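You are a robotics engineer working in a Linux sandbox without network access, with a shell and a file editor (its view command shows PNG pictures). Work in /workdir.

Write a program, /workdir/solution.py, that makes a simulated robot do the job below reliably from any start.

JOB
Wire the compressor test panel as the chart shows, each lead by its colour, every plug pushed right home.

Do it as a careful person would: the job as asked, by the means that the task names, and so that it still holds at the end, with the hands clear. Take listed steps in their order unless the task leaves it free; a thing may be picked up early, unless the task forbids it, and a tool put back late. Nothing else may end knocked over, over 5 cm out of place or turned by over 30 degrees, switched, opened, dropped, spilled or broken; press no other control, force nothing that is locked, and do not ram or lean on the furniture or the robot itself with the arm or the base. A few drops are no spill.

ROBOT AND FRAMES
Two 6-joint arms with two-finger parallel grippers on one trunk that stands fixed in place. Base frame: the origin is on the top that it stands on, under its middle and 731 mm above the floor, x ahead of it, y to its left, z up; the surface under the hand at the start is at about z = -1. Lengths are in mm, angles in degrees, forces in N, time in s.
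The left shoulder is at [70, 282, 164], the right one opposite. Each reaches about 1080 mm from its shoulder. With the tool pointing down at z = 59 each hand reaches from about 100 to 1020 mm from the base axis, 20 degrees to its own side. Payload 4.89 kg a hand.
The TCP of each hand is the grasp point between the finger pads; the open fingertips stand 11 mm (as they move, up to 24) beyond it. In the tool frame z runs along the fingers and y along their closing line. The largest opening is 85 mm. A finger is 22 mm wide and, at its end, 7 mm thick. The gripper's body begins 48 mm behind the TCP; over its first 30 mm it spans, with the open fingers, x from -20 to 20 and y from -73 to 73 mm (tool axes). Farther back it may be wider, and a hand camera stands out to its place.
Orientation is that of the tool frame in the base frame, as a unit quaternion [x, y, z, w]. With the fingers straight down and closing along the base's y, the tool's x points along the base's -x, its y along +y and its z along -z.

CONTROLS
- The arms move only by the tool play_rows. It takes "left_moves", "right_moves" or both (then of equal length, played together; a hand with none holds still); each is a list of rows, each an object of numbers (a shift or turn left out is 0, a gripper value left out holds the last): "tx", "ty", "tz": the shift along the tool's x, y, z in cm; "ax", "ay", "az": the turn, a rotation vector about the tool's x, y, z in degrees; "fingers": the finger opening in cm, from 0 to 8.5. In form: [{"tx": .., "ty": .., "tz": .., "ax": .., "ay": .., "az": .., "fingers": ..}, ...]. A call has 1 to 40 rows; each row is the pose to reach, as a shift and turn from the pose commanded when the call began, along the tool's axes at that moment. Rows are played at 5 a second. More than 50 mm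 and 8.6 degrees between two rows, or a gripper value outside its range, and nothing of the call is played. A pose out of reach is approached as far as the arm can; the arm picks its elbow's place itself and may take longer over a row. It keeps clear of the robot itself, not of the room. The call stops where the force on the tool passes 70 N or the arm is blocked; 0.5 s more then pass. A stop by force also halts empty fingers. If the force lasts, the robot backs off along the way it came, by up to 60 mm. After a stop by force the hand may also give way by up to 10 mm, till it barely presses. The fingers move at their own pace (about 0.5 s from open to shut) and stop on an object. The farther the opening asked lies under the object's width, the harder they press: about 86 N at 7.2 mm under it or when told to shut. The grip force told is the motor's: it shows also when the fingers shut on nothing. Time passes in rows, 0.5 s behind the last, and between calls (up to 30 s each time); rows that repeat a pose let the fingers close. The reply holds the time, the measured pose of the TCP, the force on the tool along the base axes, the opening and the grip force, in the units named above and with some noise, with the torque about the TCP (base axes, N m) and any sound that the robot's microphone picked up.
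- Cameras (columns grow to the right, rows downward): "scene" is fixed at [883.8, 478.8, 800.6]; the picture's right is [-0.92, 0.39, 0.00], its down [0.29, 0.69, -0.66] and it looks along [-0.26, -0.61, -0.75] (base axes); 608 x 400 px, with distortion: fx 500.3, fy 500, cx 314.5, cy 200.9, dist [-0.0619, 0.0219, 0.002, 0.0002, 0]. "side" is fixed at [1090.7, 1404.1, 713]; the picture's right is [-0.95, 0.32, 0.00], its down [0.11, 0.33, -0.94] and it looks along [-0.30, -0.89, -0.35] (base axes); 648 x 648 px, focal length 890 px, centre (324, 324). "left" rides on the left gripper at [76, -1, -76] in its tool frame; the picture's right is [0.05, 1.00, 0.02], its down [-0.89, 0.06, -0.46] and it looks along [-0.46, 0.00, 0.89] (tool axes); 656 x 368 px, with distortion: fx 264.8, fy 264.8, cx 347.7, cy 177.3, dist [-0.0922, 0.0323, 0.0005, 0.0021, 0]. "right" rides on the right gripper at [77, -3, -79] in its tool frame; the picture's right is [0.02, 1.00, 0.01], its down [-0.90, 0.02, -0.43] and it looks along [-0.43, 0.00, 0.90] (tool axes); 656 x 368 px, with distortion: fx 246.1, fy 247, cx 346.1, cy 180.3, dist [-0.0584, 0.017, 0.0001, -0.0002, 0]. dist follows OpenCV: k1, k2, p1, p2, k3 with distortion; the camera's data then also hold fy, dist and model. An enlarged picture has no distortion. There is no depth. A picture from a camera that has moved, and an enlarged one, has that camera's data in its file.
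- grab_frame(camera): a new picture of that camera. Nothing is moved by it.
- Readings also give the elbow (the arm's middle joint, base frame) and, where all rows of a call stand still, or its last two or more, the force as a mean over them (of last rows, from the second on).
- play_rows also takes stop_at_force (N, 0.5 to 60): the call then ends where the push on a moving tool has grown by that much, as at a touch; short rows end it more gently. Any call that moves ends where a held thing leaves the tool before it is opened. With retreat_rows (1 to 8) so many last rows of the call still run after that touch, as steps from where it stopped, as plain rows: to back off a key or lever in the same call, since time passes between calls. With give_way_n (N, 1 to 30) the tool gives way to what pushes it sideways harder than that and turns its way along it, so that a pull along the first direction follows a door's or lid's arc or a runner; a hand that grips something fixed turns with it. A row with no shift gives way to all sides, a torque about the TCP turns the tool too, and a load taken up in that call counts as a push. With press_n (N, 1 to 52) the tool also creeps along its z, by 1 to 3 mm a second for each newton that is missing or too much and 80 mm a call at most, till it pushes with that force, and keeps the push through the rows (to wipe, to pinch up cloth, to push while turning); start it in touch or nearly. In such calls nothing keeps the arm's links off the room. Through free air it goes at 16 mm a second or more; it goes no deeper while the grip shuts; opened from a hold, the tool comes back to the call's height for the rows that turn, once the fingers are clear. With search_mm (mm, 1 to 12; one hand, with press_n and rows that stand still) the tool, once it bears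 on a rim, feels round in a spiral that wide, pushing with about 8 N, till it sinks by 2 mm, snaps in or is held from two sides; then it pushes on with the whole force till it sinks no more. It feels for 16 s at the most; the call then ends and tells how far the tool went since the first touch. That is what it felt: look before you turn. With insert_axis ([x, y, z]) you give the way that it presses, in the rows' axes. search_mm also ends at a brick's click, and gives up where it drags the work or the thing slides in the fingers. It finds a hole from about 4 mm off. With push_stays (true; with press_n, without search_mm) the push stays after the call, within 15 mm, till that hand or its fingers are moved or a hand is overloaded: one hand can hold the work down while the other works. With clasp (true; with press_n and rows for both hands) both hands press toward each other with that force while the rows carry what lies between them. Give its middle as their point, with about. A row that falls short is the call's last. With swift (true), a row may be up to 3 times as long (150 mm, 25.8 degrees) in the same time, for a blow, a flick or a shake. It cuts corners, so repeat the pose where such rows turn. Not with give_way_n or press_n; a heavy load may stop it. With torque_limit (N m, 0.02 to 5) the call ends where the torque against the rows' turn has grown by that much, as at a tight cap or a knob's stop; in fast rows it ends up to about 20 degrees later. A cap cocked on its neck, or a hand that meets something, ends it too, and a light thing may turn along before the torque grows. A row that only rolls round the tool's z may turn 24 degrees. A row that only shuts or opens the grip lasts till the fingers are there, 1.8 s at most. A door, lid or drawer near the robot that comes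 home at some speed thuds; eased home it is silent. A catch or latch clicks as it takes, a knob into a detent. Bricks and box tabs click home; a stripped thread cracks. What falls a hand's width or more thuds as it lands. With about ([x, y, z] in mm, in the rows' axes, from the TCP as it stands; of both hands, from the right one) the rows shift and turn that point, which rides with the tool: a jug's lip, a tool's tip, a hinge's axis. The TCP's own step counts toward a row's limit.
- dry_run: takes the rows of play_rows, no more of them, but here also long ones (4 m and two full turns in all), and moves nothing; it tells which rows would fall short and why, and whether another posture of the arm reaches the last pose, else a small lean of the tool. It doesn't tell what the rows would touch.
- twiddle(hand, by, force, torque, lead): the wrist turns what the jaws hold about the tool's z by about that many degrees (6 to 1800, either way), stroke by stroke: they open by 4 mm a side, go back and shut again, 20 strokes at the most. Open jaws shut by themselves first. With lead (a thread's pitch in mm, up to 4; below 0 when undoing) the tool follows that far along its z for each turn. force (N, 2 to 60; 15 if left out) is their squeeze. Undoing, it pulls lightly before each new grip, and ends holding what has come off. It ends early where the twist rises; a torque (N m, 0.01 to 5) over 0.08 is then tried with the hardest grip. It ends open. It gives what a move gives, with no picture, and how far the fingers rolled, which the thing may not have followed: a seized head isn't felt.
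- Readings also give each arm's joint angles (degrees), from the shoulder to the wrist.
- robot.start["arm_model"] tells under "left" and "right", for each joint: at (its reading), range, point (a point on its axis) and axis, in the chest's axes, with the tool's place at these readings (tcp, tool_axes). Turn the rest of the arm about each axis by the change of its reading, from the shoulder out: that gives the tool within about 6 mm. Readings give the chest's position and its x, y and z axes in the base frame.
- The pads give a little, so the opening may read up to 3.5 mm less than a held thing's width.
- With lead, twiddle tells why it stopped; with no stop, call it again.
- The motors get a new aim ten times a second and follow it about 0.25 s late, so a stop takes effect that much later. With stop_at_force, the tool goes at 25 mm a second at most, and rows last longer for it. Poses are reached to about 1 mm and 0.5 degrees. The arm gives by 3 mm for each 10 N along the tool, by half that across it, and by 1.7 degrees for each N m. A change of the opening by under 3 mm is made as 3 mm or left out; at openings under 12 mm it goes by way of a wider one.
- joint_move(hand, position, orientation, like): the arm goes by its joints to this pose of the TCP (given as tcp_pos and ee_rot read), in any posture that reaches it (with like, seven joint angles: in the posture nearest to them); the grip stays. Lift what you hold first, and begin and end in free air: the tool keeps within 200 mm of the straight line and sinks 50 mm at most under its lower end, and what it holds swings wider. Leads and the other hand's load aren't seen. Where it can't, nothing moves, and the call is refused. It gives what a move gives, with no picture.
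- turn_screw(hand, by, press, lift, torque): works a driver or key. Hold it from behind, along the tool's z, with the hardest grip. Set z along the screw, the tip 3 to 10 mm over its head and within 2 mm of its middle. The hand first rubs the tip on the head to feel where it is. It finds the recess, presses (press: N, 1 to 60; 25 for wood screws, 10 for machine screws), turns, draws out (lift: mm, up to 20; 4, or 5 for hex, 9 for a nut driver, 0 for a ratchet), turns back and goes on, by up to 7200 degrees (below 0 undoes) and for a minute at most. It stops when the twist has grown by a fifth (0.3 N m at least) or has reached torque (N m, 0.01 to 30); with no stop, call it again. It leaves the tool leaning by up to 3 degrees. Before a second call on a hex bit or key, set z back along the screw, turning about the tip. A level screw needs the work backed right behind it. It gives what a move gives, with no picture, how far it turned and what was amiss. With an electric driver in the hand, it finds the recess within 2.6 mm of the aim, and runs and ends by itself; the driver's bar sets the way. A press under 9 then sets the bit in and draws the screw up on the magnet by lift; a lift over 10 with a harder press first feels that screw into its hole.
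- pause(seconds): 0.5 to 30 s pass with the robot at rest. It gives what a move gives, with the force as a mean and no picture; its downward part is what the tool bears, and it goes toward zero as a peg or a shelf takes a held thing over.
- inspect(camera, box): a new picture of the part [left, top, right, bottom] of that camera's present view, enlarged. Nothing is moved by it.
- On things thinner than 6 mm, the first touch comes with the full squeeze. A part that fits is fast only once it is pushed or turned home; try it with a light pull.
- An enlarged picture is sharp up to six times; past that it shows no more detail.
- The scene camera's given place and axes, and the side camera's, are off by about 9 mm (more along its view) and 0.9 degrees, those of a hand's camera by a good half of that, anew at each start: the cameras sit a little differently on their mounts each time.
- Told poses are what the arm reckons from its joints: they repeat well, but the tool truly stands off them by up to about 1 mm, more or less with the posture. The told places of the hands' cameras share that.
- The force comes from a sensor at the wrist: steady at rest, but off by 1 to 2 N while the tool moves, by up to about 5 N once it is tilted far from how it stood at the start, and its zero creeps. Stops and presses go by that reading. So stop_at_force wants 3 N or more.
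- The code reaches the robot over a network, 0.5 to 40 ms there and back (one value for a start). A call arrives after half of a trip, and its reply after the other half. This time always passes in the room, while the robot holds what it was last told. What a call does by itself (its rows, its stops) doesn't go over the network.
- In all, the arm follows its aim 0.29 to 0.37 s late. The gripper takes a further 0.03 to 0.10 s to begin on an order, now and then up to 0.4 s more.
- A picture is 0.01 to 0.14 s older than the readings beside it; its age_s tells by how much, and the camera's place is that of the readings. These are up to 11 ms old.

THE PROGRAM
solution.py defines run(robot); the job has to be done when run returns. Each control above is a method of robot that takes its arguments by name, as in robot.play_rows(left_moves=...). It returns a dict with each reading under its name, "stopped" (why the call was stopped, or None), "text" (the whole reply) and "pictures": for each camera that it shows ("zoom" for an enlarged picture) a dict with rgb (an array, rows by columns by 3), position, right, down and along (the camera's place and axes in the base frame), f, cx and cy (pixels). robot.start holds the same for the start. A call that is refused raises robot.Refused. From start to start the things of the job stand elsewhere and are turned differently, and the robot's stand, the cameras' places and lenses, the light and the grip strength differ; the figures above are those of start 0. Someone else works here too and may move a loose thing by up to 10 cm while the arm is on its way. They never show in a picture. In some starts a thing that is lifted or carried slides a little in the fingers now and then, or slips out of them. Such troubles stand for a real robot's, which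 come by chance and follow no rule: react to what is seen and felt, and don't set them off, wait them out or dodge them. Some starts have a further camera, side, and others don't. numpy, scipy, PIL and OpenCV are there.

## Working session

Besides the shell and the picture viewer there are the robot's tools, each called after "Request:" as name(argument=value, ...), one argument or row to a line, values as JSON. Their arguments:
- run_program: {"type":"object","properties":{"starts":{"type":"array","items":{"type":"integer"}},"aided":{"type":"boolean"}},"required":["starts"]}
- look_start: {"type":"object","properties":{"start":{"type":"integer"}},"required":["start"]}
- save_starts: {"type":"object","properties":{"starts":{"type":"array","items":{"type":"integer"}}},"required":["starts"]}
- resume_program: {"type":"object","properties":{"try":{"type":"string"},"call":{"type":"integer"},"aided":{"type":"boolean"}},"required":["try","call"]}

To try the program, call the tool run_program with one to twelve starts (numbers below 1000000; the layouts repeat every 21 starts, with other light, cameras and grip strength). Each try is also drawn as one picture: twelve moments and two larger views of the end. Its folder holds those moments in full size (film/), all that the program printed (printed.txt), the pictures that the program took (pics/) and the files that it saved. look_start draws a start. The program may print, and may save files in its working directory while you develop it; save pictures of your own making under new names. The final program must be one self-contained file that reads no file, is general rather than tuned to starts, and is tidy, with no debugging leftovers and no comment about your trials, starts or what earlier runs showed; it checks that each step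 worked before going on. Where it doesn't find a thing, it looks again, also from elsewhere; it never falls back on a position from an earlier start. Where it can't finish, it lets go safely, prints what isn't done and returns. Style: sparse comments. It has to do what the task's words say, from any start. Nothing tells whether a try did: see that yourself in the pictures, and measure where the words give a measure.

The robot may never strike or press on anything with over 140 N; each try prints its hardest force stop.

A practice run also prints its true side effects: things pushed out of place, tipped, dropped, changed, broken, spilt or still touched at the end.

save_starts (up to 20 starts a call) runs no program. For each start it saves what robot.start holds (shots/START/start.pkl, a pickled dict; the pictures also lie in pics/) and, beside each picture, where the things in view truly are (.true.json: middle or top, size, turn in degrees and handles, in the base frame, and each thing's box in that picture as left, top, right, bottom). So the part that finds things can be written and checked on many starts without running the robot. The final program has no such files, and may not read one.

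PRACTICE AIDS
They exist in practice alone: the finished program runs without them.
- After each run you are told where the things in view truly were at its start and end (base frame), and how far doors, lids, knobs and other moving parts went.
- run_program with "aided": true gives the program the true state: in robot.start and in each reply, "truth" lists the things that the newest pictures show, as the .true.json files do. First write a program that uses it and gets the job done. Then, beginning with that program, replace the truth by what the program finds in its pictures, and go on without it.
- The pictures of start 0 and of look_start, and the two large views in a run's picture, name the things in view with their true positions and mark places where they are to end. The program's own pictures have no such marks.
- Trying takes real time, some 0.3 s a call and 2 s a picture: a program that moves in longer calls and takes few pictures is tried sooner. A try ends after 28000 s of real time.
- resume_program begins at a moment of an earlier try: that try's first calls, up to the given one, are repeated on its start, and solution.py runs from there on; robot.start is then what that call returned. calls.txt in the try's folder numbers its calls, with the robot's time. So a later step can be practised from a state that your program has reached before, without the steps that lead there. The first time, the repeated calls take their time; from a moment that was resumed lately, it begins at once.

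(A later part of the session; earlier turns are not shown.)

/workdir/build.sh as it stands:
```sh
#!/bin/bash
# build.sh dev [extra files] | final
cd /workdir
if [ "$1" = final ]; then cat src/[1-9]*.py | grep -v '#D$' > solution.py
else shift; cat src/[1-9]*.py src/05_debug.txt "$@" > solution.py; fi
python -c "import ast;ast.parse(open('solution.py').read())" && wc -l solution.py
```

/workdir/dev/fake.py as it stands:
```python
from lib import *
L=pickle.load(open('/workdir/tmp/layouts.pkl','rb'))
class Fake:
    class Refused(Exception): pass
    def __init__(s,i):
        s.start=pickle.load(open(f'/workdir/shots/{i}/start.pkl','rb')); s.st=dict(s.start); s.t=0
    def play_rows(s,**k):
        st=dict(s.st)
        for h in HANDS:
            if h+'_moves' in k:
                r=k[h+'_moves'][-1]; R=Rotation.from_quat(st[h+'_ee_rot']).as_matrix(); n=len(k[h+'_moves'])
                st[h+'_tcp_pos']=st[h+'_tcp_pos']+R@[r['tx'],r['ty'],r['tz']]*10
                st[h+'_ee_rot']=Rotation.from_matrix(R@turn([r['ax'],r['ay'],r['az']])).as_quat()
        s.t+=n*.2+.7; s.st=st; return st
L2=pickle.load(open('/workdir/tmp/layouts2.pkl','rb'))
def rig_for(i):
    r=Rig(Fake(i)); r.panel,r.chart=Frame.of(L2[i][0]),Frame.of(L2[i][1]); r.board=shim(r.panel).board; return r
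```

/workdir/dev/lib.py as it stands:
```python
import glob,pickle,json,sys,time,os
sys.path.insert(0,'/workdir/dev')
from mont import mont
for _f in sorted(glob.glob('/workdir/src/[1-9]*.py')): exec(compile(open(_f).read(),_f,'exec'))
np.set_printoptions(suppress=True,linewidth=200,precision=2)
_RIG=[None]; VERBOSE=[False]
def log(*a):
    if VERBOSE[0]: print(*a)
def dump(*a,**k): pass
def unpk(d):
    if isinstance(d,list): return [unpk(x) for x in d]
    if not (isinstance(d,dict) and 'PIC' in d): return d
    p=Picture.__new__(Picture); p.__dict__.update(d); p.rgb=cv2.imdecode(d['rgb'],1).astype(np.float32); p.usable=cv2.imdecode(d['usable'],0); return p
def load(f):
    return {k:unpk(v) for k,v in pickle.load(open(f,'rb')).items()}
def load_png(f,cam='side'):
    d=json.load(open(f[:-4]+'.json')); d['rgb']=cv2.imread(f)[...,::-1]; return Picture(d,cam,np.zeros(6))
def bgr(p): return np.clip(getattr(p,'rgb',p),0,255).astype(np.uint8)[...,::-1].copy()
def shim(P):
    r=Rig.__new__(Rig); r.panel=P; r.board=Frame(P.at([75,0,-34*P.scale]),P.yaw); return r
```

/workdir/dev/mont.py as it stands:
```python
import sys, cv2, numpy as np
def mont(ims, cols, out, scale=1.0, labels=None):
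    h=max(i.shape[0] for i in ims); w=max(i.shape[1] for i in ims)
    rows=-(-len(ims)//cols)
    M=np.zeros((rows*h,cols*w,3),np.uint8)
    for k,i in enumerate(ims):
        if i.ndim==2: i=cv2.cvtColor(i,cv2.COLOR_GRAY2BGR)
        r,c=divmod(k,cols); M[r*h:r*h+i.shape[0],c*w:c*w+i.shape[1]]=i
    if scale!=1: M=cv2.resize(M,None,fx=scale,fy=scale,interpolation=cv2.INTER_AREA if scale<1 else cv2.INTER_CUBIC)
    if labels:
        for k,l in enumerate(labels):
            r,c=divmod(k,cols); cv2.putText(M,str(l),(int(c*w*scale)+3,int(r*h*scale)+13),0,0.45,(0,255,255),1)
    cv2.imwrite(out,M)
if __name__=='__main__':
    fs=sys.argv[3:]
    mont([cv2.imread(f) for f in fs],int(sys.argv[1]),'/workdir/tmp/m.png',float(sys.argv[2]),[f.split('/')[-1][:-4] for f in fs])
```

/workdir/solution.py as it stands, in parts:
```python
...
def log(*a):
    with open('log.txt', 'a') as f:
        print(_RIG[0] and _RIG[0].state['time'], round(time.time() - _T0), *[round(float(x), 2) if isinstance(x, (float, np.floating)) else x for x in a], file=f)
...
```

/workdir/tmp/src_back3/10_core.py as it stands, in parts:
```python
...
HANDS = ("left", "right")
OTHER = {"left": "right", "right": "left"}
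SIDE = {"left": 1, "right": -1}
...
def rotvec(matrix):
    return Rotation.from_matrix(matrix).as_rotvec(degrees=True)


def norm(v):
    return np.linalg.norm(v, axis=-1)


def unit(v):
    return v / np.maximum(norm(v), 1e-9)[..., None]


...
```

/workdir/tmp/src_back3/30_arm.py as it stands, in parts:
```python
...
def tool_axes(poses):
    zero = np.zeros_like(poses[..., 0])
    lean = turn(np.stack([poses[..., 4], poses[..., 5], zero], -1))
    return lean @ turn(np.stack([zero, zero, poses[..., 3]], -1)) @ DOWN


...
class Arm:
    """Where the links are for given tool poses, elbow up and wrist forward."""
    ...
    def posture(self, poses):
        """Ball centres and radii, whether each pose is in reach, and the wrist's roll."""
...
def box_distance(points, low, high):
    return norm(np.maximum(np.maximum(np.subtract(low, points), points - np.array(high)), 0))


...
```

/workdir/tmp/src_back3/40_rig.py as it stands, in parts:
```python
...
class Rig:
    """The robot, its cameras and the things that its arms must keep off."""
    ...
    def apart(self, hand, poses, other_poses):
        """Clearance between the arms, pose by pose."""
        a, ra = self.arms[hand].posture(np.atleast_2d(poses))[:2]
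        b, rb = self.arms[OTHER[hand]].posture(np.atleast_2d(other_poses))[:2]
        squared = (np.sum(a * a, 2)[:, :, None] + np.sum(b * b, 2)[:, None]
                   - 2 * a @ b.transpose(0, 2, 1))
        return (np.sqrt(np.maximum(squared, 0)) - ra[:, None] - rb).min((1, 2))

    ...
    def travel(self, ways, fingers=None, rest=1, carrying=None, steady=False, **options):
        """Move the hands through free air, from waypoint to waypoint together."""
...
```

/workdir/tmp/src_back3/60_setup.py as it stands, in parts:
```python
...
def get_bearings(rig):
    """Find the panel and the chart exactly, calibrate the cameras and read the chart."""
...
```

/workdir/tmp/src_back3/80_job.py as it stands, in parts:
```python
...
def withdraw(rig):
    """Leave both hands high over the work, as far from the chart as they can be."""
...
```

View /workdir/tmp/m.png

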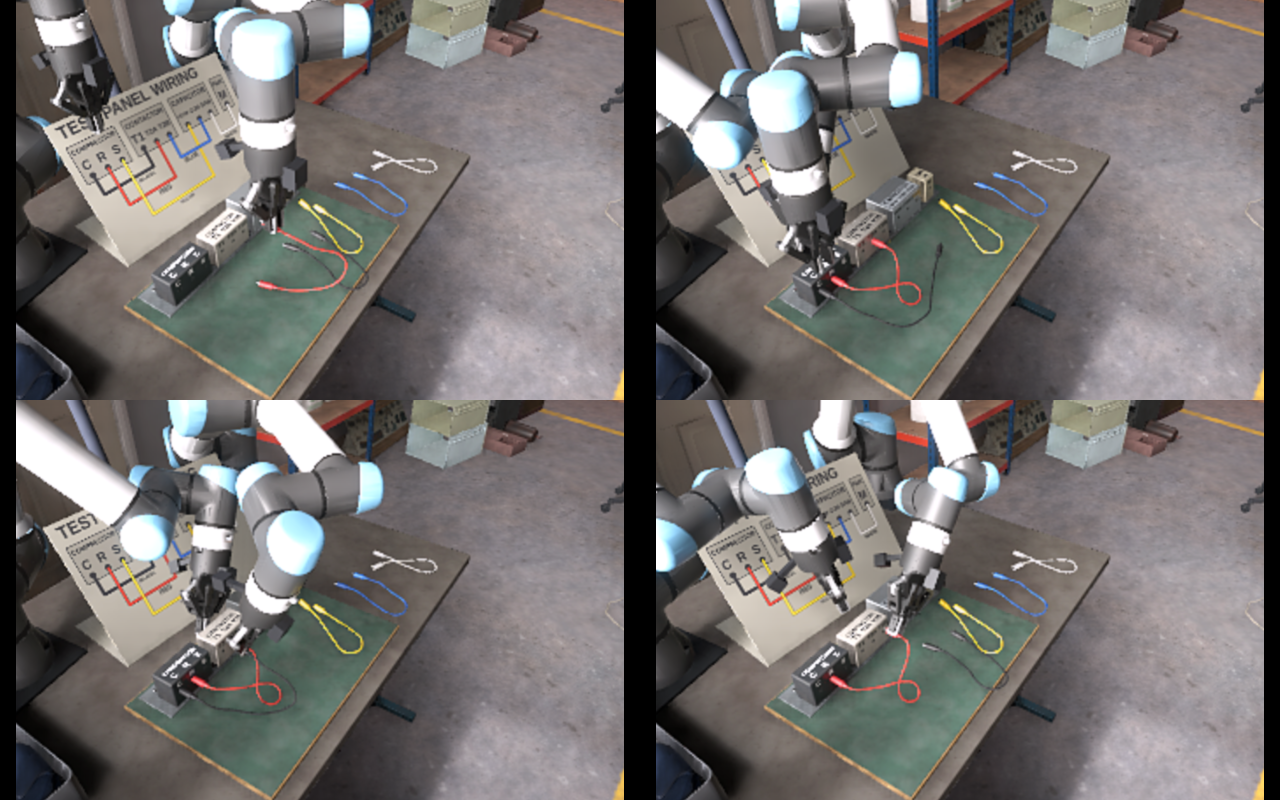

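```bash
cd /workdir && for r in 019_start12 020_start12; do echo == $r; ls runs/$r | grep -v '^d0'; awk '/^def run/{n++} n==2' runs/$r/solution.py | head -70; done; head -c 2500 runs/019_start12/log.txt
```

```text
== 019_start12
calls.txt
dry.pkl
film
film.png
log.txt
pics
printed.txt
solution.py
def run(robot):
    rig = Rig(robot)
    get_bearings(rig)
    withdraw(rig)
    rest = dict(rig.aim)
    out = []
    def marks():
        res = {}
        for cam in rig.fixed_cameras:
            p = rig.shoot(cam, chart_corners(rig.chart))
            for i, m in enumerate(CHART_LABELS):
                q = m.find(p, rig.chart, 22)
                if q is not None: res[cam, i] = q * norm(rig.chart.origin - p.told_eye) / p.focal[0]
        return res
    def moved(a, b):
        d = sorted(norm(a[k] - b[k]) for k in a if k in b)
        return (d[int(len(d) * 0.6)] if d else -1), len(d)
    P = rig.panel
    rnd = np.random.default_rng(1); dry = []
    def rows(hand, poses):
        poses = np.array(poses); axes = tool_axes(rig.aim[hand])
        v = np.c_[(poses[:, :3] - rig.aim[hand][:3]) @ axes / 10, rotvec(axes.T @ tool_axes(poses))]
        return [dict(zip(("tx", "ty", "tz", "ax", "ay", "az"), r)) for r in v.round(4).tolist()]
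    rig.travel({h: [np.array([450, SIDE[h] * 300, 330, 0, 0, 0])] for h in HANDS}, dict.fromkeys(HANDS, 10))
    for n in range(260):
        hand = HANDS[n % 2]; other = OTHER[hand]; sk = rnd.integers(10)
        push = raised(socket_pose(P, sk, in_hand(P.scale, rnd.choice([-6, 0, 8, 16, 24])), 0, -SIDE[hand] * rnd.uniform(-10, 30)), 60)
        hold = raised(holding_poses(P, [(SOCKET_Y[sk], SIDE[hand] * rnd.uniform(-30, 25), rnd.uniform(-35, 10), rnd.uniform(-90, 90))])[0], 60)
        ang = rnd.uniform(-10, 100); d = np.r_[P.axes @ [np.cos(np.radians(ang)), SIDE[hand] * np.sin(np.radians(ang)), 0], 0, 0, 0]
        ts = np.arange(300, -100, -3.0); g = rig.apart(hand, push + ts[:, None] * d, hold)
        if g[0] < 25 or g.min() > -45: continue
        t0 = ts[np.argmax(g < 25)]; ts = t0 - 3.5 * np.arange(36)
        try:
            r = robot.dry_run(**{hand + '_moves': rows(hand, [push + (t0 + 120) * d] + list(push + ts[:, None] * d)), other + '_moves': rows(other, [hold] * 37)})
            dry.append(dict(hand=hand, poses=push + ts[:, None] * d, hold=hold, text=r['text']))
        except robot.Refused as e:
            log('refused', e)
    pickle.dump(dry, open('dry.pkl', 'wb'))
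    rig.travel({'right': [np.array([330, -560, 380, 0, 0, 0])], 'left': [np.r_[P.at([60, -60, 60]), 0, 0, 0]]}, dict.fromkeys(HANDS, 0))
    base = marks()
    for x in (60, 130):
        for y in range(-100, -341, -15):
            rig.move('left', np.r_[P.at([x, y, 12]), 0, 0, 0], rest=1)
            d, n = moved(base, marks())
            out.append(dict(hand='left', hd=x, joints=rig.state['left_joint angles'], d=d, n=n, gap=y, chart=rig.chart.vector(), base=rig.arms['left'].base, pose=rig.measured('left'), elbow=rig.state['left_elbow']))
            if d > 1.2 or 'leant' in rig.state['text']: break
        log('left', x, y, d, rig.state['left_joint angles'], rig.state['left_elbow'])
        dump('lean', views=[rig.shoot(c) for c in rig.fixed_cameras])
        rig.move('left', np.r_[P.at([60, -60, 40]), 0, 0, 0]); base = marks()
    pickle.dump(out, open('touch.pkl', 'wb'))
    withdraw(rig)
== 020_start12
calls.txt
film
film.png
log.txt
pics
printed.txt
solution.py
touch.pkl
def run(robot):
    rig = Rig(robot)
    get_bearings(rig)
    withdraw(rig)
    rest = dict(rig.aim)
    out = []
    def marks():
        res = {}
        for cam in rig.fixed_cameras:
            p = rig.shoot(cam, chart_corners(rig.chart))
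            for i, m in enumerate(CHART_LABELS):
                q = m.find(p, rig.chart, 22)
                if q is not None: res[cam, i] = q * norm(rig.chart.origin - p.told_eye) / p.focal[0]
        return res
    def moved(a, b):
        d = sorted(norm(a[k] - b[k]) for k in a if k in b)
        return (d[int(len(d) * 0.6)] if d else -1), len(d)
    P = rig.panel
    rig.travel({'right': [np.array([300, -290, 480, 0, 0, 0])], 'left': [np.r_[P.at([60, -60, 60]), 0, 0, 0]]}, dict.fromkeys(HANDS, 0))
    base = marks()
    for x in (60, 150):
        for y in range(-110, -221, -6):
            rig.move('left', np.r_[P.at([x, y, 12]), 0, 0, 0], rest=1)
            d, n = moved(base, marks())
            out.append(dict(hand='left', hd=x, joints=rig.state['left_joint angles'], d=d, n=n, gap=y, chart=rig.chart.vector(), base=rig.arms['left'].base, pose=rig.measured('left'), elbow=rig.state['left_elbow']))
            if d > 1.2 or 'leant' in rig.state['text']: break
        log('left', x, y, d, rig.state['left_joint angles'], rig.state['left_elbow'])
        dump('lean', views=[rig.shoot(c) for c in rig.fixed_cameras])
        rig.move('left', np.r_[P.at([60, -60, 40]), 0, 0, 0]); base = marks()
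    pickle.dump(out, open('touch.pkl', 'wb'))
    withdraw(rig)
0.0 2 rough [ 438.99 -159.5    48.     -6.      1.17] [168.29 -81.36 272.34 -10.23   1.  ]
15.1 30 cal True [ 444.35 -177.08   44.18   -6.12    1.14] [162.   -82.37 258.69 -11.68   1.  ] ['black', 'red', 'yellow', 'black', 'red', 'blue', 'yellow', 'blue', 'white', 'white']
23.8 37 withdrawn [array([204.76]), array([90.42])]
```

```bash
cd /workdir && python -c "
import pickle
d=pickle.load(open('runs/019_start12/dry.pkl','rb'))
print(len(d))
for x in d[:6]: print(x['text'][:900]); print('--')
"; cat dev/t_touch.py | head -60; python -c "
import json;print(json.load(open('/workdir/runs/035_start54/pics/000_left.json')))"
```

```text
173
left hand would fall short: row 27, 28, 29, 30, 31, 32, 33, 34, 35, 36, 37 (row 27: the arm would meet the other arm; short by 3.0 mm and 0.0 degrees; another posture of the arm reaches the last pose)
--
left hand would fall short: row 34, 35, 36, 37 (row 34: the arm would meet the other arm; short by 4.0 mm and 0.0 degrees; another posture of the arm reaches the last pose)
--
every row is in reach
--
right hand would fall short: row 21, 22, 23, 24, 25, 26, 27, 28, 29, 30, 31, 32, 33, 34, 35, 36, 37 (row 21: the arm would meet the other arm; short by 6.0 mm and 0.0 degrees; another posture of the arm reaches the last pose)
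--
every row is in reach
--
right hand would fall short: row 30, 31, 32, 33, 34, 35, 36, 37 (row 30: the arm would meet the other arm; short by 5.0 mm and 0.0 degrees; another posture of the arm reaches the last pose)
--
from fake import *
def uvw(hand,base,j,pts):
    hd=-SIDE[hand]*j[0]; ahead=rot('z',hd)@OUT; inward=-SIDE[hand]*np.cross(UP,ahead)
    u=np.cos(np.radians(j[1]))*UP+np.sin(np.radians(j[1]))*ahead; w=np.cos(np.radians(j[1]))*ahead-np.sin(np.radians(j[1]))*UP
    return (pts-base-138*inward)@np.stack([u,inward,w],1)
if __name__=='__main__':
  for f in sorted(glob.glob('/workdir/runs/%s*/touch.pkl'%sys.argv[1])):
    D=pickle.load(open(f,'rb'))
    for key in dict.fromkeys((d['hand'],d['hd']) for d in D):
        ds=[d for d in D if (d['hand'],d['hd'])==key]
        d=next((x for x in ds if x['d']>0.2),ds[-1])
        ch=Frame.of(d['chart']); yv=np.array(list(itertools.product(np.arange(-210,211,2),np.arange(0,300,3))))
        pts=ch.drawn(yv[:,:1]*ACROSS+yv[:,1:]*CHART_DOWN); q=uvw(d['hand'],d['base'],d['joints'],pts)
        ra=np.where(q[:,0]>0,np.hypot(q[:,1],q[:,2]),999); i=ra.argmin()
        rs=np.where((q[:,1]<70)&(q[:,1]>-200),np.hypot(q[:,0],q[:,2]),999); k=rs.argmin()
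        print(f.split('/')[-2],key,'HIT ' if d['d']>0.08 else 'free','gap %.0f'%d['gap'],np.array(d['joints'][:2]),'| tube r %.0f'%ra[i],q[i].round(),yv[i],'| housing r %.0f'%rs[k],q[k].round(),yv[k],'| corner',q[0 if key[0]=='right' else -100].round())
{'position': [480.9, 55.9, 411.6], 'right': [-0.0598, 0.9954, -0.0746], 'down': [0.9013, 0.086, 0.4247], 'along': [0.4291, -0.0418, -0.9023], 'f': 244.9, 'cx': 322.9, 'cy': 179.8, 'fy': 244.8, 'dist': [-0.0716, 0.0283, -0.0001, -0.0015, 0], 'model': 'radial', 'age_s': 0.02}
```

```bash
cd /workdir && cat > dev/main_dry.py <<'E'


def run(robot):
    rig = Rig(robot)
    get_bearings(rig)
    withdraw(rig)
    P = rig.panel
    rnd = np.random.default_rng(int(abs(P.origin[0]) * 1000)); dry = []
    def rows(hand, poses):
        poses = np.array(poses); axes = tool_axes(rig.aim[hand])
        v = np.c_[(poses[:, :3] - rig.aim[hand][:3]) @ axes / 10, rotvec(axes.T @ tool_axes(poses))]
        return [dict(zip(("tx", "ty", "tz", "ax", "ay", "az"), r)) for r in v.round(4).tolist()]
    rig.travel({h: [np.array([450, SIDE[h] * 350, 330, 0, 0, 0])] for h in HANDS}, dict.fromkeys(HANDS, 10))
    names = np.array(['u'] * 24 + ['f'] * 8 + ['w1'] * 4 + ['w2'] * 5 + ['w3'] * 3 + ['u'] * 15 + ['cam'] * 3 + ['h'] * 3 + ['w3'] * 2 + ['fi'] * 10)
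    seen = Counter(); t_end = time.time() + 900
    while time.time() < t_end:
        hand = HANDS[rnd.integers(2)]; other = OTHER[hand]
        spot = np.array([rnd.uniform(300, 560), rnd.uniform(-330, 330), 130])
        hold = np.r_[spot, rnd.uniform(-110, 110), rnd.uniform(-55, 55), rnd.uniform(-30, 20)]
        push = np.r_[spot + rnd.uniform([-100, -250, -40], [220, 250, 160]), rnd.uniform(-90, 90), rnd.uniform(-40, 40), rnd.uniform(-25, 32)]
        a, ra, ok, roll = rig.arms[hand].posture(push[None]); b, rb, ok2, roll2 = rig.arms[other].posture(hold[None])
        if not (ok[0] and ok2[0]) or max(abs(roll[0]), abs(roll2[0])) > 150: continue
        g = norm(a[0][:, None] - b[0]) - ra[:, None] - rb
        i, j = np.unravel_index(g.argmin(), g.shape)
        if not -20 < g.min() < 70: continue
        d = np.r_[unit(a[0][i] - b[0][j]), 0, 0, 0]
        poses = push + (75 - g.min() - 3 * np.arange(37))[:, None] * d
        gs = rig.apart(hand, poses, hold)
        if gs[0] < 62 or not rig.arms[hand].posture(poses)[2].all(): continue
        key = tuple(sorted((names[i], names[j])))
        if seen[key] > 6 + len(dry) / 14: continue
        far = poses[0] + 80 * d
        line = np.linspace([rig.aim[hand], rig.aim[other]], [far, hold], 25)
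        if rig.apart(hand, line[:, 0], line[:, 1]).min() < 50 or not rig.arms[hand].posture(far[None])[2][0]: continue
        seen[key] += 1
        try:
            r = robot.dry_run(**{hand + '_moves': rows(hand, [far] + list(poses)), other + '_moves': rows(other, [hold] * 38)})
            dry.append(dict(hand=hand, poses=poses, hold=hold, text=r['text'], key=key))
        except robot.Refused as e:
            log('refused', e)
    pickle.dump(dict(dry=dry, start={k: robot.start[k] for k in ('arm_model', 'chest position')}), open('dry.pkl', 'wb'))
    print(len(dry), dict(seen))
E
./build.sh dev dev/main_dry.py
```

```text
2100 solution.py
```

Request:
run_program(
  starts=[0,3],
  aided=true,
)

```text
start 0: the program ran to its end; ended at 223 s after 3498 calls; force stops 0; side effects: none; picture: runs/036_start0/film.png
truly, at the start (base frame, mm): black test lead middle [604.0, 94.0, 13.0]; black bullet plug middle [508.0, 70.0, 17.0], turned 101.0 degrees; black bullet plug middle [508.0, 110.0, 17.0], turned 100.0 degrees; red test lead middle [637.0, -160.0, 15.0]; red bullet plug middle [587.0, -170.0, 18.0], turned 67.0 degrees; red bullet plug middle [526.0, -198.0, 17.0], turned 92.0 degrees; yellow test lead middle [611.0, 146.0, 13.0]; yellow bullet plug middle [510.0, 143.0, 17.0], turned 88.0 degrees; yellow bullet plug middle [524.0, 176.0, 17.0], turned 58.0 degrees; blue test lead middle [626.0, -131.0, 18.0]; blue bullet plug middle [543.0, -175.0, 18.0], turned 71.0 degrees; blue bullet plug middle [527.0, -125.0, 16.0], turned 113.0 degrees; white test lead middle [614.0, -80.0, 16.0]; white bullet plug middle [514.0, -33.0, 16.0], turned 57.0 degrees; white bullet plug middle [564.0, -7.0, 16.0], turned 53.0 degrees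; wiring job board middle [554.0, -7.0, 5.0], turned 93.0 degrees
truly, at the end (base frame, mm): black test lead middle [604.0, 94.0, 13.0]; black bullet plug middle [508.0, 70.0, 17.0], turned 101.0 degrees; black bullet plug middle [508.0, 110.0, 17.0], turned 100.0 degrees; red test lead middle [637.0, -160.0, 15.0]; red bullet plug middle [587.0, -170.0, 18.0], turned 67.0 degrees; red bullet plug middle [526.0, -198.0, 17.0], turned 92.0 degrees; yellow test lead middle [611.0, 146.0, 13.0]; yellow bullet plug middle [510.0, 143.0, 17.0], turned 88.0 degrees; yellow bullet plug middle [524.0, 176.0, 17.0], turned 58.0 degrees; blue test lead middle [626.0, -131.0, 18.0]; blue bullet plug middle [543.0, -175.0, 18.0], turned 71.0 degrees; blue bullet plug middle [527.0, -125.0, 16.0], turned 113.0 degrees; white test lead middle [614.0, -80.0, 16.0]; white bullet plug middle [514.0, -33.0, 16.0], turned 57.0 degrees; white bullet plug middle [564.0, -7.0, 16.0], turned 53.0 degrees; blue shirt middle [398.0, -490.0, 46.0], its own corners (two of the hem, then the upper outer ends) [[382.0, -398.0, 6.0], [417.0, -500.0, 4.0], [262.0, -421.0, 14.0], [452.0, -417.0, 4.0]], the middle of its top edge [374.0, -603.0, 7.0], 12% lying open
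3471 {(np.str_('fi'), np.str_('fi')): 254, (np.str_('fi'), np.str_('h')): 254, (np.str_('cam'), np.str_('h')): 254, (np.str_('cam'), np.str_('w3')): 254, (np.str_('cam'), np.str_('cam')): 254, (np.str_('cam'), np.str_('fi')): 254, (np.str_('u'), np.str_('w3')): 90, (np.str_('w3'), np.str_('w3')): 248, (np.str_('h'), np.str_('w2')): 169, (np.str_('w2'), np.str_('w3')): 254, (np.str_('fi'), np.str_('w1')): 74, (np.str_('w1'), np.str_('w2')): 125, (np.str_('fi'), np.str_('w3')): 253, (np.str_('fi'), np.str_('w2')): 44, (np.str_('u'), np.str_('w2')): 52, (np.str_('cam'), np.str_('w2')): 203, (np.str_('h'), np.str_('w3')): 162, (np.str_('fi'), np.str_('u')): 13, (np.str_('cam'), np.str_('w1')): 143, (np.str_('f'), np.str_('w3')): 54, (np.str_('cam'), np.str_('f')): 8, (np.str_('f'), np.str_('w2')): 13, (np.str_('h'), np.str_('h')): 1, (np.str_('cam'), np.str_('u')): 27, (np.str_('f'), np.str_('w1')): 1, (np.str_('h'), np.str_('w1')): 5, (np.str_('w2'), np.str_('w2')): 5, (np.str_('w1'), np.str_('w3')): 2, (np.str_('h'), np.str_('u')): 1}

start 3: the program ran to its end; ended at 232 s after 3445 calls; force stops 0; side effects: none; picture: runs/036_start3/film.png
truly, at the start (base frame, mm): black test lead middle [610.0, 108.0, 9.0]; black bullet plug middle [551.0, 68.0, 13.0], turned 97.0 degrees; black bullet plug middle [482.0, 123.0, 13.0], turned 88.0 degrees; red test lead middle [637.0, -209.0, 9.0]; red bullet plug middle [593.0, -166.0, 13.0], turned 29.0 degrees; red bullet plug middle [533.0, -212.0, 13.0], turned 49.0 degrees; yellow test lead middle [566.0, 242.0, 6.0]; yellow bullet plug middle [521.0, 166.0, 13.0], turned 118.0 degrees; yellow bullet plug middle [490.0, 171.0, 13.0], turned 155.0 degrees; blue test lead middle [617.0, -25.0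, 10.0]; blue bullet plug middle [589.0, -107.0, 13.0], turned 136.0 degrees; blue bullet plug middle [545.0, -111.0, 13.0], turned 152.0 degrees; white test lead middle [592.0, -15.0, 9.0]; white bullet plug middle [502.0, -46.0, 13.0], turned 55.0 degrees; white bullet plug middle [501.0, -1.0, 13.0], turned 119.0 degrees; blue shirt middle [440.0, -507.0, 42.0], its own corners (two of the hem, then the upper outer ends) [[414.0, -417.0, 1.0], [461.0, -514.0, -1.0], [298.0, -453.0, 10.0], [486.0, -428.0, -1.0]], the middle of its top edge [430.0, -622.0, 3.0], 12% lying open
truly, at the end (base frame, mm): black test lead middle [610.0, 108.0, 9.0]; black bullet plug middle [551.0, 68.0, 13.0], turned 97.0 degrees; black bullet plug middle [482.0, 123.0, 13.0], turned 88.0 degrees; red test lead middle [637.0, -209.0, 9.0]; red bullet plug middle [593.0, -166.0, 13.0], turned 29.0 degrees; red bullet plug middle [533.0, -212.0, 13.0], turned 49.0 degrees; yellow test lead middle [566.0, 242.0, 6.0]; yellow bullet plug middle [521.0, 166.0, 13.0], turned 118.0 degrees; yellow bullet plug middle [490.0, 171.0, 13.0], turned 155.0 degrees; blue test lead middle [617.0, -25.0, 10.0]; blue bullet plug middle [589.0, -107.0, 13.0], turned 136.0 degrees; blue bullet plug middle [545.0, -111.0, 13.0], turned 152.0 degrees; white test lead middle [592.0, -15.0, 9.0]; white bullet plug middle [502.0, -46.0, 13.0], turned 55.0 degrees; white bullet plug middle [501.0, -1.0, 13.0], turned 119.0 degrees; blue shirt middle [440.0, -507.0, 42.0], its own corners (two of the hem, then the upper outer ends) [[414.0, -417.0, 1.0], [461.0, -514.0, -1.0], [298.0, -453.0, 10.0], [486.0, -428.0, -1.0]], the middle of its top edge [430.0, -622.0, 3.0], 12% lying open
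3418 {(np.str_('h'), np.str_('w2')): 189, (np.str_('cam'), np.str_('h')): 250, (np.str_('cam'), np.str_('fi')): 250, (np.str_('fi'), np.str_('fi')): 250, (np.str_('cam'), np.str_('w3')): 251, (np.str_('cam'), np.str_('w2')): 188, (np.str_('cam'), np.str_('cam')): 250, (np.str_('w2'), np.str_('w3')): 250, (np.str_('w3'), np.str_('w3')): 245, (np.str_('h'), np.str_('w3')): 192, (np.str_('fi'), np.str_('w1')): 66, (np.str_('cam'), np.str_('w1')): 144, (np.str_('fi'), np.str_('w2')): 39, (np.str_('fi'), np.str_('w3')): 250, (np.str_('fi'), np.str_('h')): 249, (np.str_('w1'), np.str_('w2')): 118, (np.str_('cam'), np.str_('u')): 33, (np.str_('u'), np.str_('w3')): 77, (np.str_('f'), np.str_('w2')): 11, (np.str_('u'), np.str_('w2')): 51, (np.str_('f'), np.str_('w3')): 46, (np.str_('fi'), np.str_('u')): 6, (np.str_('w2'), np.str_('w2')): 2, (np.str_('h'), np.str_('w1')): 6, (np.str_('h'), np.str_('u')): 2, (np.str_('cam'), np.str_('f')): 3}
```

```bash
cd /workdir && ./build.sh dev && cd dev && cat > t_dry.py <<'E'
from lib import *
import re
from collections import defaultdict
def data():
    out=[]
    for r in ('036_start0','036_start3'):
        D=pickle.load(open('../runs/%s/dry.pkl'%r,'rb')); arms={h:Arm(h,D['start']) for h in HANDS}
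        for d in D['dry']:
            t=d['text']
            if t.startswith('every'): k=None
            else:
                m=re.findall(r'\(row (\d+): ([^;]*);',t)
                if len(m)!=1 or 'other arm' not in m[0][1]: continue
                k=int(m[0][0])-2
                if k<0: continue
            p=d['poses'][-1 if k is None else k]
            pair={d['hand']:p,OTHER[d['hand']]:d['hold']}
            out.append(dict(left=pair['left'],right=pair['right'],k=k,key=d['key'],hand=d['hand'],dir=unit(d['poses'][0,:3]-d['poses'][1,:3])))
    return arms,out
if __name__=='__main__':
    arms,out=data()
    r=Rig.__new__(Rig); r.arms=arms
    g=np.concatenate([r.apart('left',np.array([o['left'] for o in out[i:i+200]]),np.array([o['right'] for o in out[i:i+200]])) for i in range(0,len(out),200)])
    by=defaultdict(list)
    for o,x in zip(out,g): by[tuple(map(str,o['key']))].append(x)
    for k,v in sorted(by.items()): print(k,len(v),np.percentile(v,[0,5,25,50,75,95,99,100]).round())
E
python t_dry.py
```

```text
2058 solution.py
('cam', 'cam') 501 [-33. -33. -33. -33. -33. -33. -18.  -9.]
('cam', 'f') 11 [-13.  -8.   1.   4.  10.  12.  12.  12.]
('cam', 'fi') 504 [-33. -33. -33. -33. -33. -33. -21. -15.]
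('cam', 'h') 504 [-33. -33. -33. -27. -18. -15. -12.   6.]
('cam', 'u') 60 [-30. -21.  -9.  53.  65.  81.  92.  95.]
('cam', 'w1') 287 [-15.  -9.  -3.   3.   6.  15.  15.  18.]
('cam', 'w2') 391 [-23. -20. -17. -15. -12.  -6.  -3.   6.]
('cam', 'w3') 504 [-24. -21. -18. -18. -15.  -9.  -6.   0.]
('f', 'w1') 1 [25. 25. 25. 25. 25. 25. 25. 25.]
('f', 'w2') 24 [-7.  5.  9. 13. 17. 23. 24. 24.]
('f', 'w3') 100 [-11.  -9.  -2.   4.  10.  14.  18.  21.]
('fi', 'fi') 503 [-33. -33. -33. -33. -33. -27. -27. -24.]
('fi', 'h') 503 [-33. -33. -33. -27. -12.  -9.  -6.   6.]
('fi', 'u') 18 [-6. -6. -1. 61. 82. 89. 90. 90.]
('fi', 'w1') 140 [-9. -3.  3.  6. 12. 21. 23. 24.]
('fi', 'w2') 82 [-12. -12.  -9.  -9.  -6.  -2.   0.   1.]
('fi', 'w3') 503 [-15. -12. -12.  -9.  -9.  -6.  -3.  -0.]
('h', 'h') 1 [-12. -12. -12. -12. -12. -12. -12. -12.]
('h', 'u') 3 [55. 56. 59. 62. 67. 70. 71. 71.]
('h', 'w1') 11 [0. 1. 3. 6. 7. 9. 9. 9.]
('h', 'w2') 358 [-15. -13. -12.  -9.  -6.  -3.  -1.   1.]
('h', 'w3') 354 [-15. -15. -12.  -9.  -6.  -6.  -3.  -3.]
('u', 'w2') 103 [-10.  -3.   5.  13.  22.  53.  69.  72.]
('u', 'w3') 166 [-12.  -9.   1.   9.  16.  34.  69.  80.]
('w1', 'w2') 243 [-7.  2.  7. 11. 15. 19. 21. 23.]
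('w1', 'w3') 2 [-5. -4. -1.  3.  6.  9. 10. 10.]
('w2', 'w2') 7 [-8. -8. -7. -6. -3. -1.  0.  0.]
('w2', 'w3') 504 [-20. -15. -12.  -8.  -6.  -1.   0.   3.]
('w3', 'w3') 493 [-16. -15. -12. -12.  -9.  -6.  -6.  -4.]
```

```bash
cd /workdir/dev && cat > t_dry2.py <<'E'
from t_dry import *
from scipy.optimize import least_squares
arms,out=data()
names = np.array(['u'] * 24 + ['f'] * 8 + ['w1'] * 4 + ['w2'] * 5 + ['w3'] * 3 + ['u'] * 15 + ['cam'] * 3 + ['h'] * 3 + ['w3'] * 2 + ['fi'] * 10)
rows=[]; us=[]
for o in out:
    if o['k'] is None: continue
    B={h:arms[h].posture(o[h][None]) for h in HANDS}
    for h in HANDS:
        a,ra=B[h][0][0],B[h][1]; b,rb=B[OTHER[h]][0][0],B[OTHER[h]][1]
        g=norm(a[:,None]-b)-ra[:,None]-rb; i,j=np.unravel_index(g.argmin(),g.shape)
        first=a[32]; u=unit(a[32]-a[31]); v=unit(a[37]-a[33]); w=np.cross(u,v); w*=np.sign(w[2])
        F=np.stack([u,v,w],1)
        if names[i] in('w1','f') and names[j] in ('h','w2','w3'): rows.append(((b-first)@F,rb-9,j,g.min()))
        if names[i]=='u': us.append((h,i,names[j],round(g.min()),o['k'],((b[j]-first)@F).round(),b[j].round()))
for x in sorted(us,key=lambda x:-x[3])[::6]: print(x)
P=np.array([r[0] for r in rows]); R=np.array([r[1] for r in rows])
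def res(x):
    d=np.minimum(box_distance(P,(x[0],x[2],-x[4]),(x[1],x[3],x[4]))-x[8],box_distance(P,(-400,x[5],-x[7]),(0,x[6],x[7]))-x[9])
    return (d-R).min(1)
s=least_squares(res,[-50,40,-60,55,40,-20,20,20,5,20],loss='soft_l1',f_scale=2)
print(len(rows),s.x,np.percentile(res(s.x),[0,5,25,50,75,95,100]))
import matplotlib
E
python t_dry2.py
```

```text
('right', np.int64(21), np.str_('w3'), 26, 25, array([-349.,  244.,  -91.]), array([ 382., -147.,  361.]))
('right', np.int64(21), np.str_('w3'), 22, 19, array([-303.,  192.,  -90.]), array([ 404., -218.,  362.]))
('right', np.int64(21), np.str_('w3'), 21, 21, array([-305.,  179.,  -95.]), array([ 364., -146.,  359.]))
('right', np.int64(21), np.str_('w3'), 20, 21, array([-310.,  208.,  -84.]), array([ 384., -149.,  367.]))
('left', np.int64(20), np.str_('w3'), 18, 20, array([-308.,  116.,  -98.]), array([360., 158., 376.]))
('left', np.int64(20), np.str_('w3'), 17, 20, array([-321.,  123., -104.]), array([321.,  88., 328.]))
('right', np.int64(16), np.str_('w2'), 16, 21, array([-338.,  129., -122.]), array([ 390., -240.,  336.]))
('right', np.int64(54), np.str_('w2'), 15, 33, array([-312.,  218.,  -81.]), array([ 348., -157.,  382.]))
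('left', np.int64(21), np.str_('w2'), 15, 24, array([-312.,  214.,  -72.]), array([447., 209., 360.]))
('right', np.int64(21), np.str_('w2'), 14, 27, array([-361.,  222.,  -97.]), array([313., -46., 326.]))
('left', np.int64(21), np.str_('w3'), 13, 21, array([-301.,  198.,  -69.]), array([439., 175., 368.]))
('left', np.int64(21), np.str_('w2'), 12, 21, array([-307.,  198.,  -73.]), array([274.,  14., 331.]))
('left', np.int64(54), np.str_('w2'), 11, 26, array([-351.,  206., -115.]), array([307.,  93., 312.]))
('left', np.int64(21), np.str_('w3'), 9, 25, array([-323.,  208.,  -80.]), array([270.,  19., 322.]))
('right', np.int64(54), np.str_('w3'), 7, 32, array([-318.,  210.,  -98.]), array([ 357., -179.,  366.]))
('left', np.int64(21), np.str_('w3'), 6, 27, array([-317.,  239.,  -19.]), array([409.,  66., 358.]))
('left', np.int64(21), np.str_('w3'), 5, 23, array([-318.,  170.,  -87.]), array([323.,  50., 329.]))
('left', np.int64(54), np.str_('w3'), 3, 32, array([-358.,  212., -122.]), array([337., 158., 353.]))
('left', np.int64(21), np.str_('w2'), 2, 25, array([-324.,  232.,  -35.]), array([451., 138., 366.]))
('left', np.int64(15), np.str_('w3'), 1, 32, array([-338.,  134., -155.]), array([296., 289., 365.]))
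('left', np.int64(6), np.str_('cam'), 0, 25, array([-150.,  212., -231.]), array([143., 209., 242.]))
('right', np.int64(54), np.str_('w2'), -3, 36, array([-330.,  196., -133.]), array([ 333., -203.,  341.]))
('right', np.int64(6), np.str_('cam'), -3, 26, array([-143.,  214., -214.]), array([ 145., -213.,  255.]))
('left', np.int64(51), np.str_('w3'), -5, 36, array([-292.,  106., -122.]), array([258., 254., 372.]))
('left', np.int64(3), np.str_('fi'), -6, 27, array([ -39.,  233., -245.]), array([215., 237., 160.]))
('left', np.int64(23), np.str_('w3'), -8, 35, array([-280.,   46.,  -80.]), array([465., 339., 376.]))
('right', np.int64(23), np.str_('w2'), -10, 32, array([-285.,   66.,  -61.]), array([ 474., -197.,  356.]))
('right', np.int64(49), np.str_('cam'), -12, 29, array([-127.,  208., -212.]), array([ 217., -269.,  258.]))
('right', np.int64(49), np.str_('cam'), -21, 32, array([-153.,  194., -220.]), array([ 205., -272.,  269.]))
331 [-116.48   12.86   -6.39   -0.43    1.72  -18.24    1.21   18.21   59.54   43.03] [-22.66  -4.93  -1.61   0.     1.62   4.73  13.7 ]Traceback (most recent call last):
  File "/workdir/dev/t_dry2.py", line 23, in <module>
    import matplotlib
ModuleNotFoundError: No module named 'matplotlib'
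```

```bash
cd /workdir/dev && cat > t_dry2.py <<'E'
from t_dry import *
from scipy.optimize import least_squares
arms,out=data()
names = np.array(['u'] * 24 + ['f'] * 8 + ['w1'] * 4 + ['w2'] * 5 + ['w3'] * 3 + ['u'] * 15 + ['cam'] * 3 + ['h'] * 3 + ['w3'] * 2 + ['fi'] * 10)
rows=[]; us=[]
for o in out:
    if o['k'] is None: continue
    B={h:arms[h].posture(o[h][None]) for h in HANDS}
    for h in HANDS:
        a,ra=B[h][0][0],B[h][1]; b,rb=B[OTHER[h]][0][0],B[OTHER[h]][1]
        g=norm(a[:,None]-b)-ra[:,None]-rb; i,j=np.unravel_index(g.argmin(),g.shape)
        first=a[32]; u=unit(a[32]-a[31]); v=unit(a[37]-a[33]); w=np.cross(u,v)*-SIDE[h]
        F=np.stack([u,v,w],1)
        if names[i] in('w1','f') and names[j] in ('h','w2','w3'): rows.append(((b-first)@F,rb-4.5,j,g.min()))
        u=unit(a[17]-a[16]); w=np.cross(u,v)*-SIDE[h]
        if names[i]=='u' and names[j] in ('h','w2','w3') and (b[j]-a[17])@u>-200: us.append(((b-a[17])@np.stack([u,v,w],1),rb-4.5))
def cyl(P,u0,u1,v,w,R,rnd):
    a=np.maximum(u0+rnd-P[...,0],P[...,0]-u1+rnd); r=np.hypot(P[...,1]-v,P[...,2]-w)-R+rnd
    return np.hypot(np.maximum(a,0),np.maximum(r,0))+np.minimum(np.maximum(a,r),0)-rnd
for name,rr in (('fore',rows),('upper',us)):
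  P=np.array([r[0] for r in rr]); R=np.array([r[1] for r in rr])
  for kind in ('cyl','box'):
    def res(x):
        first=cyl(P,*x[:6]) if kind=='cyl' else box_distance(P,(x[0],x[2]-x[4],-x[3]),(x[1],x[2]+x[4],x[3]))-x[5]
        d=np.minimum(first,cyl(P,-400,0,x[6],0,x[7],0))
        if name=='fore': d=np.minimum(d,box_distance(P,(0,60,0),(0,127,0))-40)
        return (d-R).min(1)
    s=min((least_squares(res,x0,loss='soft_l1',f_scale=2) for x0 in ([-100,40,0,0 if kind=='cyl' else 40,60,10,0,43],[-150,70,0,0 if kind=='cyl' else 40,60,50,0,43],[-60,40,0,0 if kind=='cyl' else 50,50,1,0,50])),key=lambda s:s.cost)
    print(name,kind,len(rr),s.x,round(s.cost),np.percentile(res(s.x),[0,5,25,50,75,95,100]))
  im=np.full((700,1400,3),255,np.uint8)
  for p,r in zip(P,R):
    j=(cyl(p,-400,0,0,0,40,0)-r).argmin(); q=p[j]
    cv2.circle(im,(int(700+2*q[0]),int(600-2*np.hypot(q[1],q[2]))),int(2*r[j]),(200,120,0),1)
    if -110<q[0]<10: cv2.circle(im,(int(1150+1.5*q[1]),int(350-1.5*q[2])),int(1.5*r[j]),(0,120,200),1)
  cv2.line(im,(0,600),(900,600),(0,0,0)); cv2.line(im,(700,0),(700,700),(0,0,0)); cv2.circle(im,(1150,350),90,(0,0,0),2)
  for u in range(-300,101,50): cv2.line(im,(700+2*u,600),(700+2*u,480),(0,0,255))
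  cv2.imwrite('../tmp/%s.png'%name,im)
cv2.imwrite('../tmp/m.png',np.vstack([cv2.imread('../tmp/%s.png'%n)[100:620] for n in ('fore','upper')]))
E
python t_dry2.py
```

```text
fore cyl 331 [-177.12   70.67   -4.45   -0.22   57.99   60.52  -11.65   57.91] 886 [-23.8   -4.71  -1.69  -0.03   1.7    5.48  14.68]
fore box 331 [-115.83   12.65   -3.7     1.57    2.61   55.32  -11.7    57.8 ] 879 [-23.71  -4.9   -1.63   0.05   1.74   5.5   14.82]
upper cyl 144 [-107.12   51.13   14.18    8.21   96.84   82.1    -6.31   55.01] 393 [-6.3  -4.79 -1.95 -0.03  2.21  4.75 21.84]
upper box 144 [-27.01 -29.77   8.37   5.96  14.67  80.33  -6.31  55.01] 365 [-7.81 -3.98 -2.04 -0.31  2.16  4.16 17.13]
```

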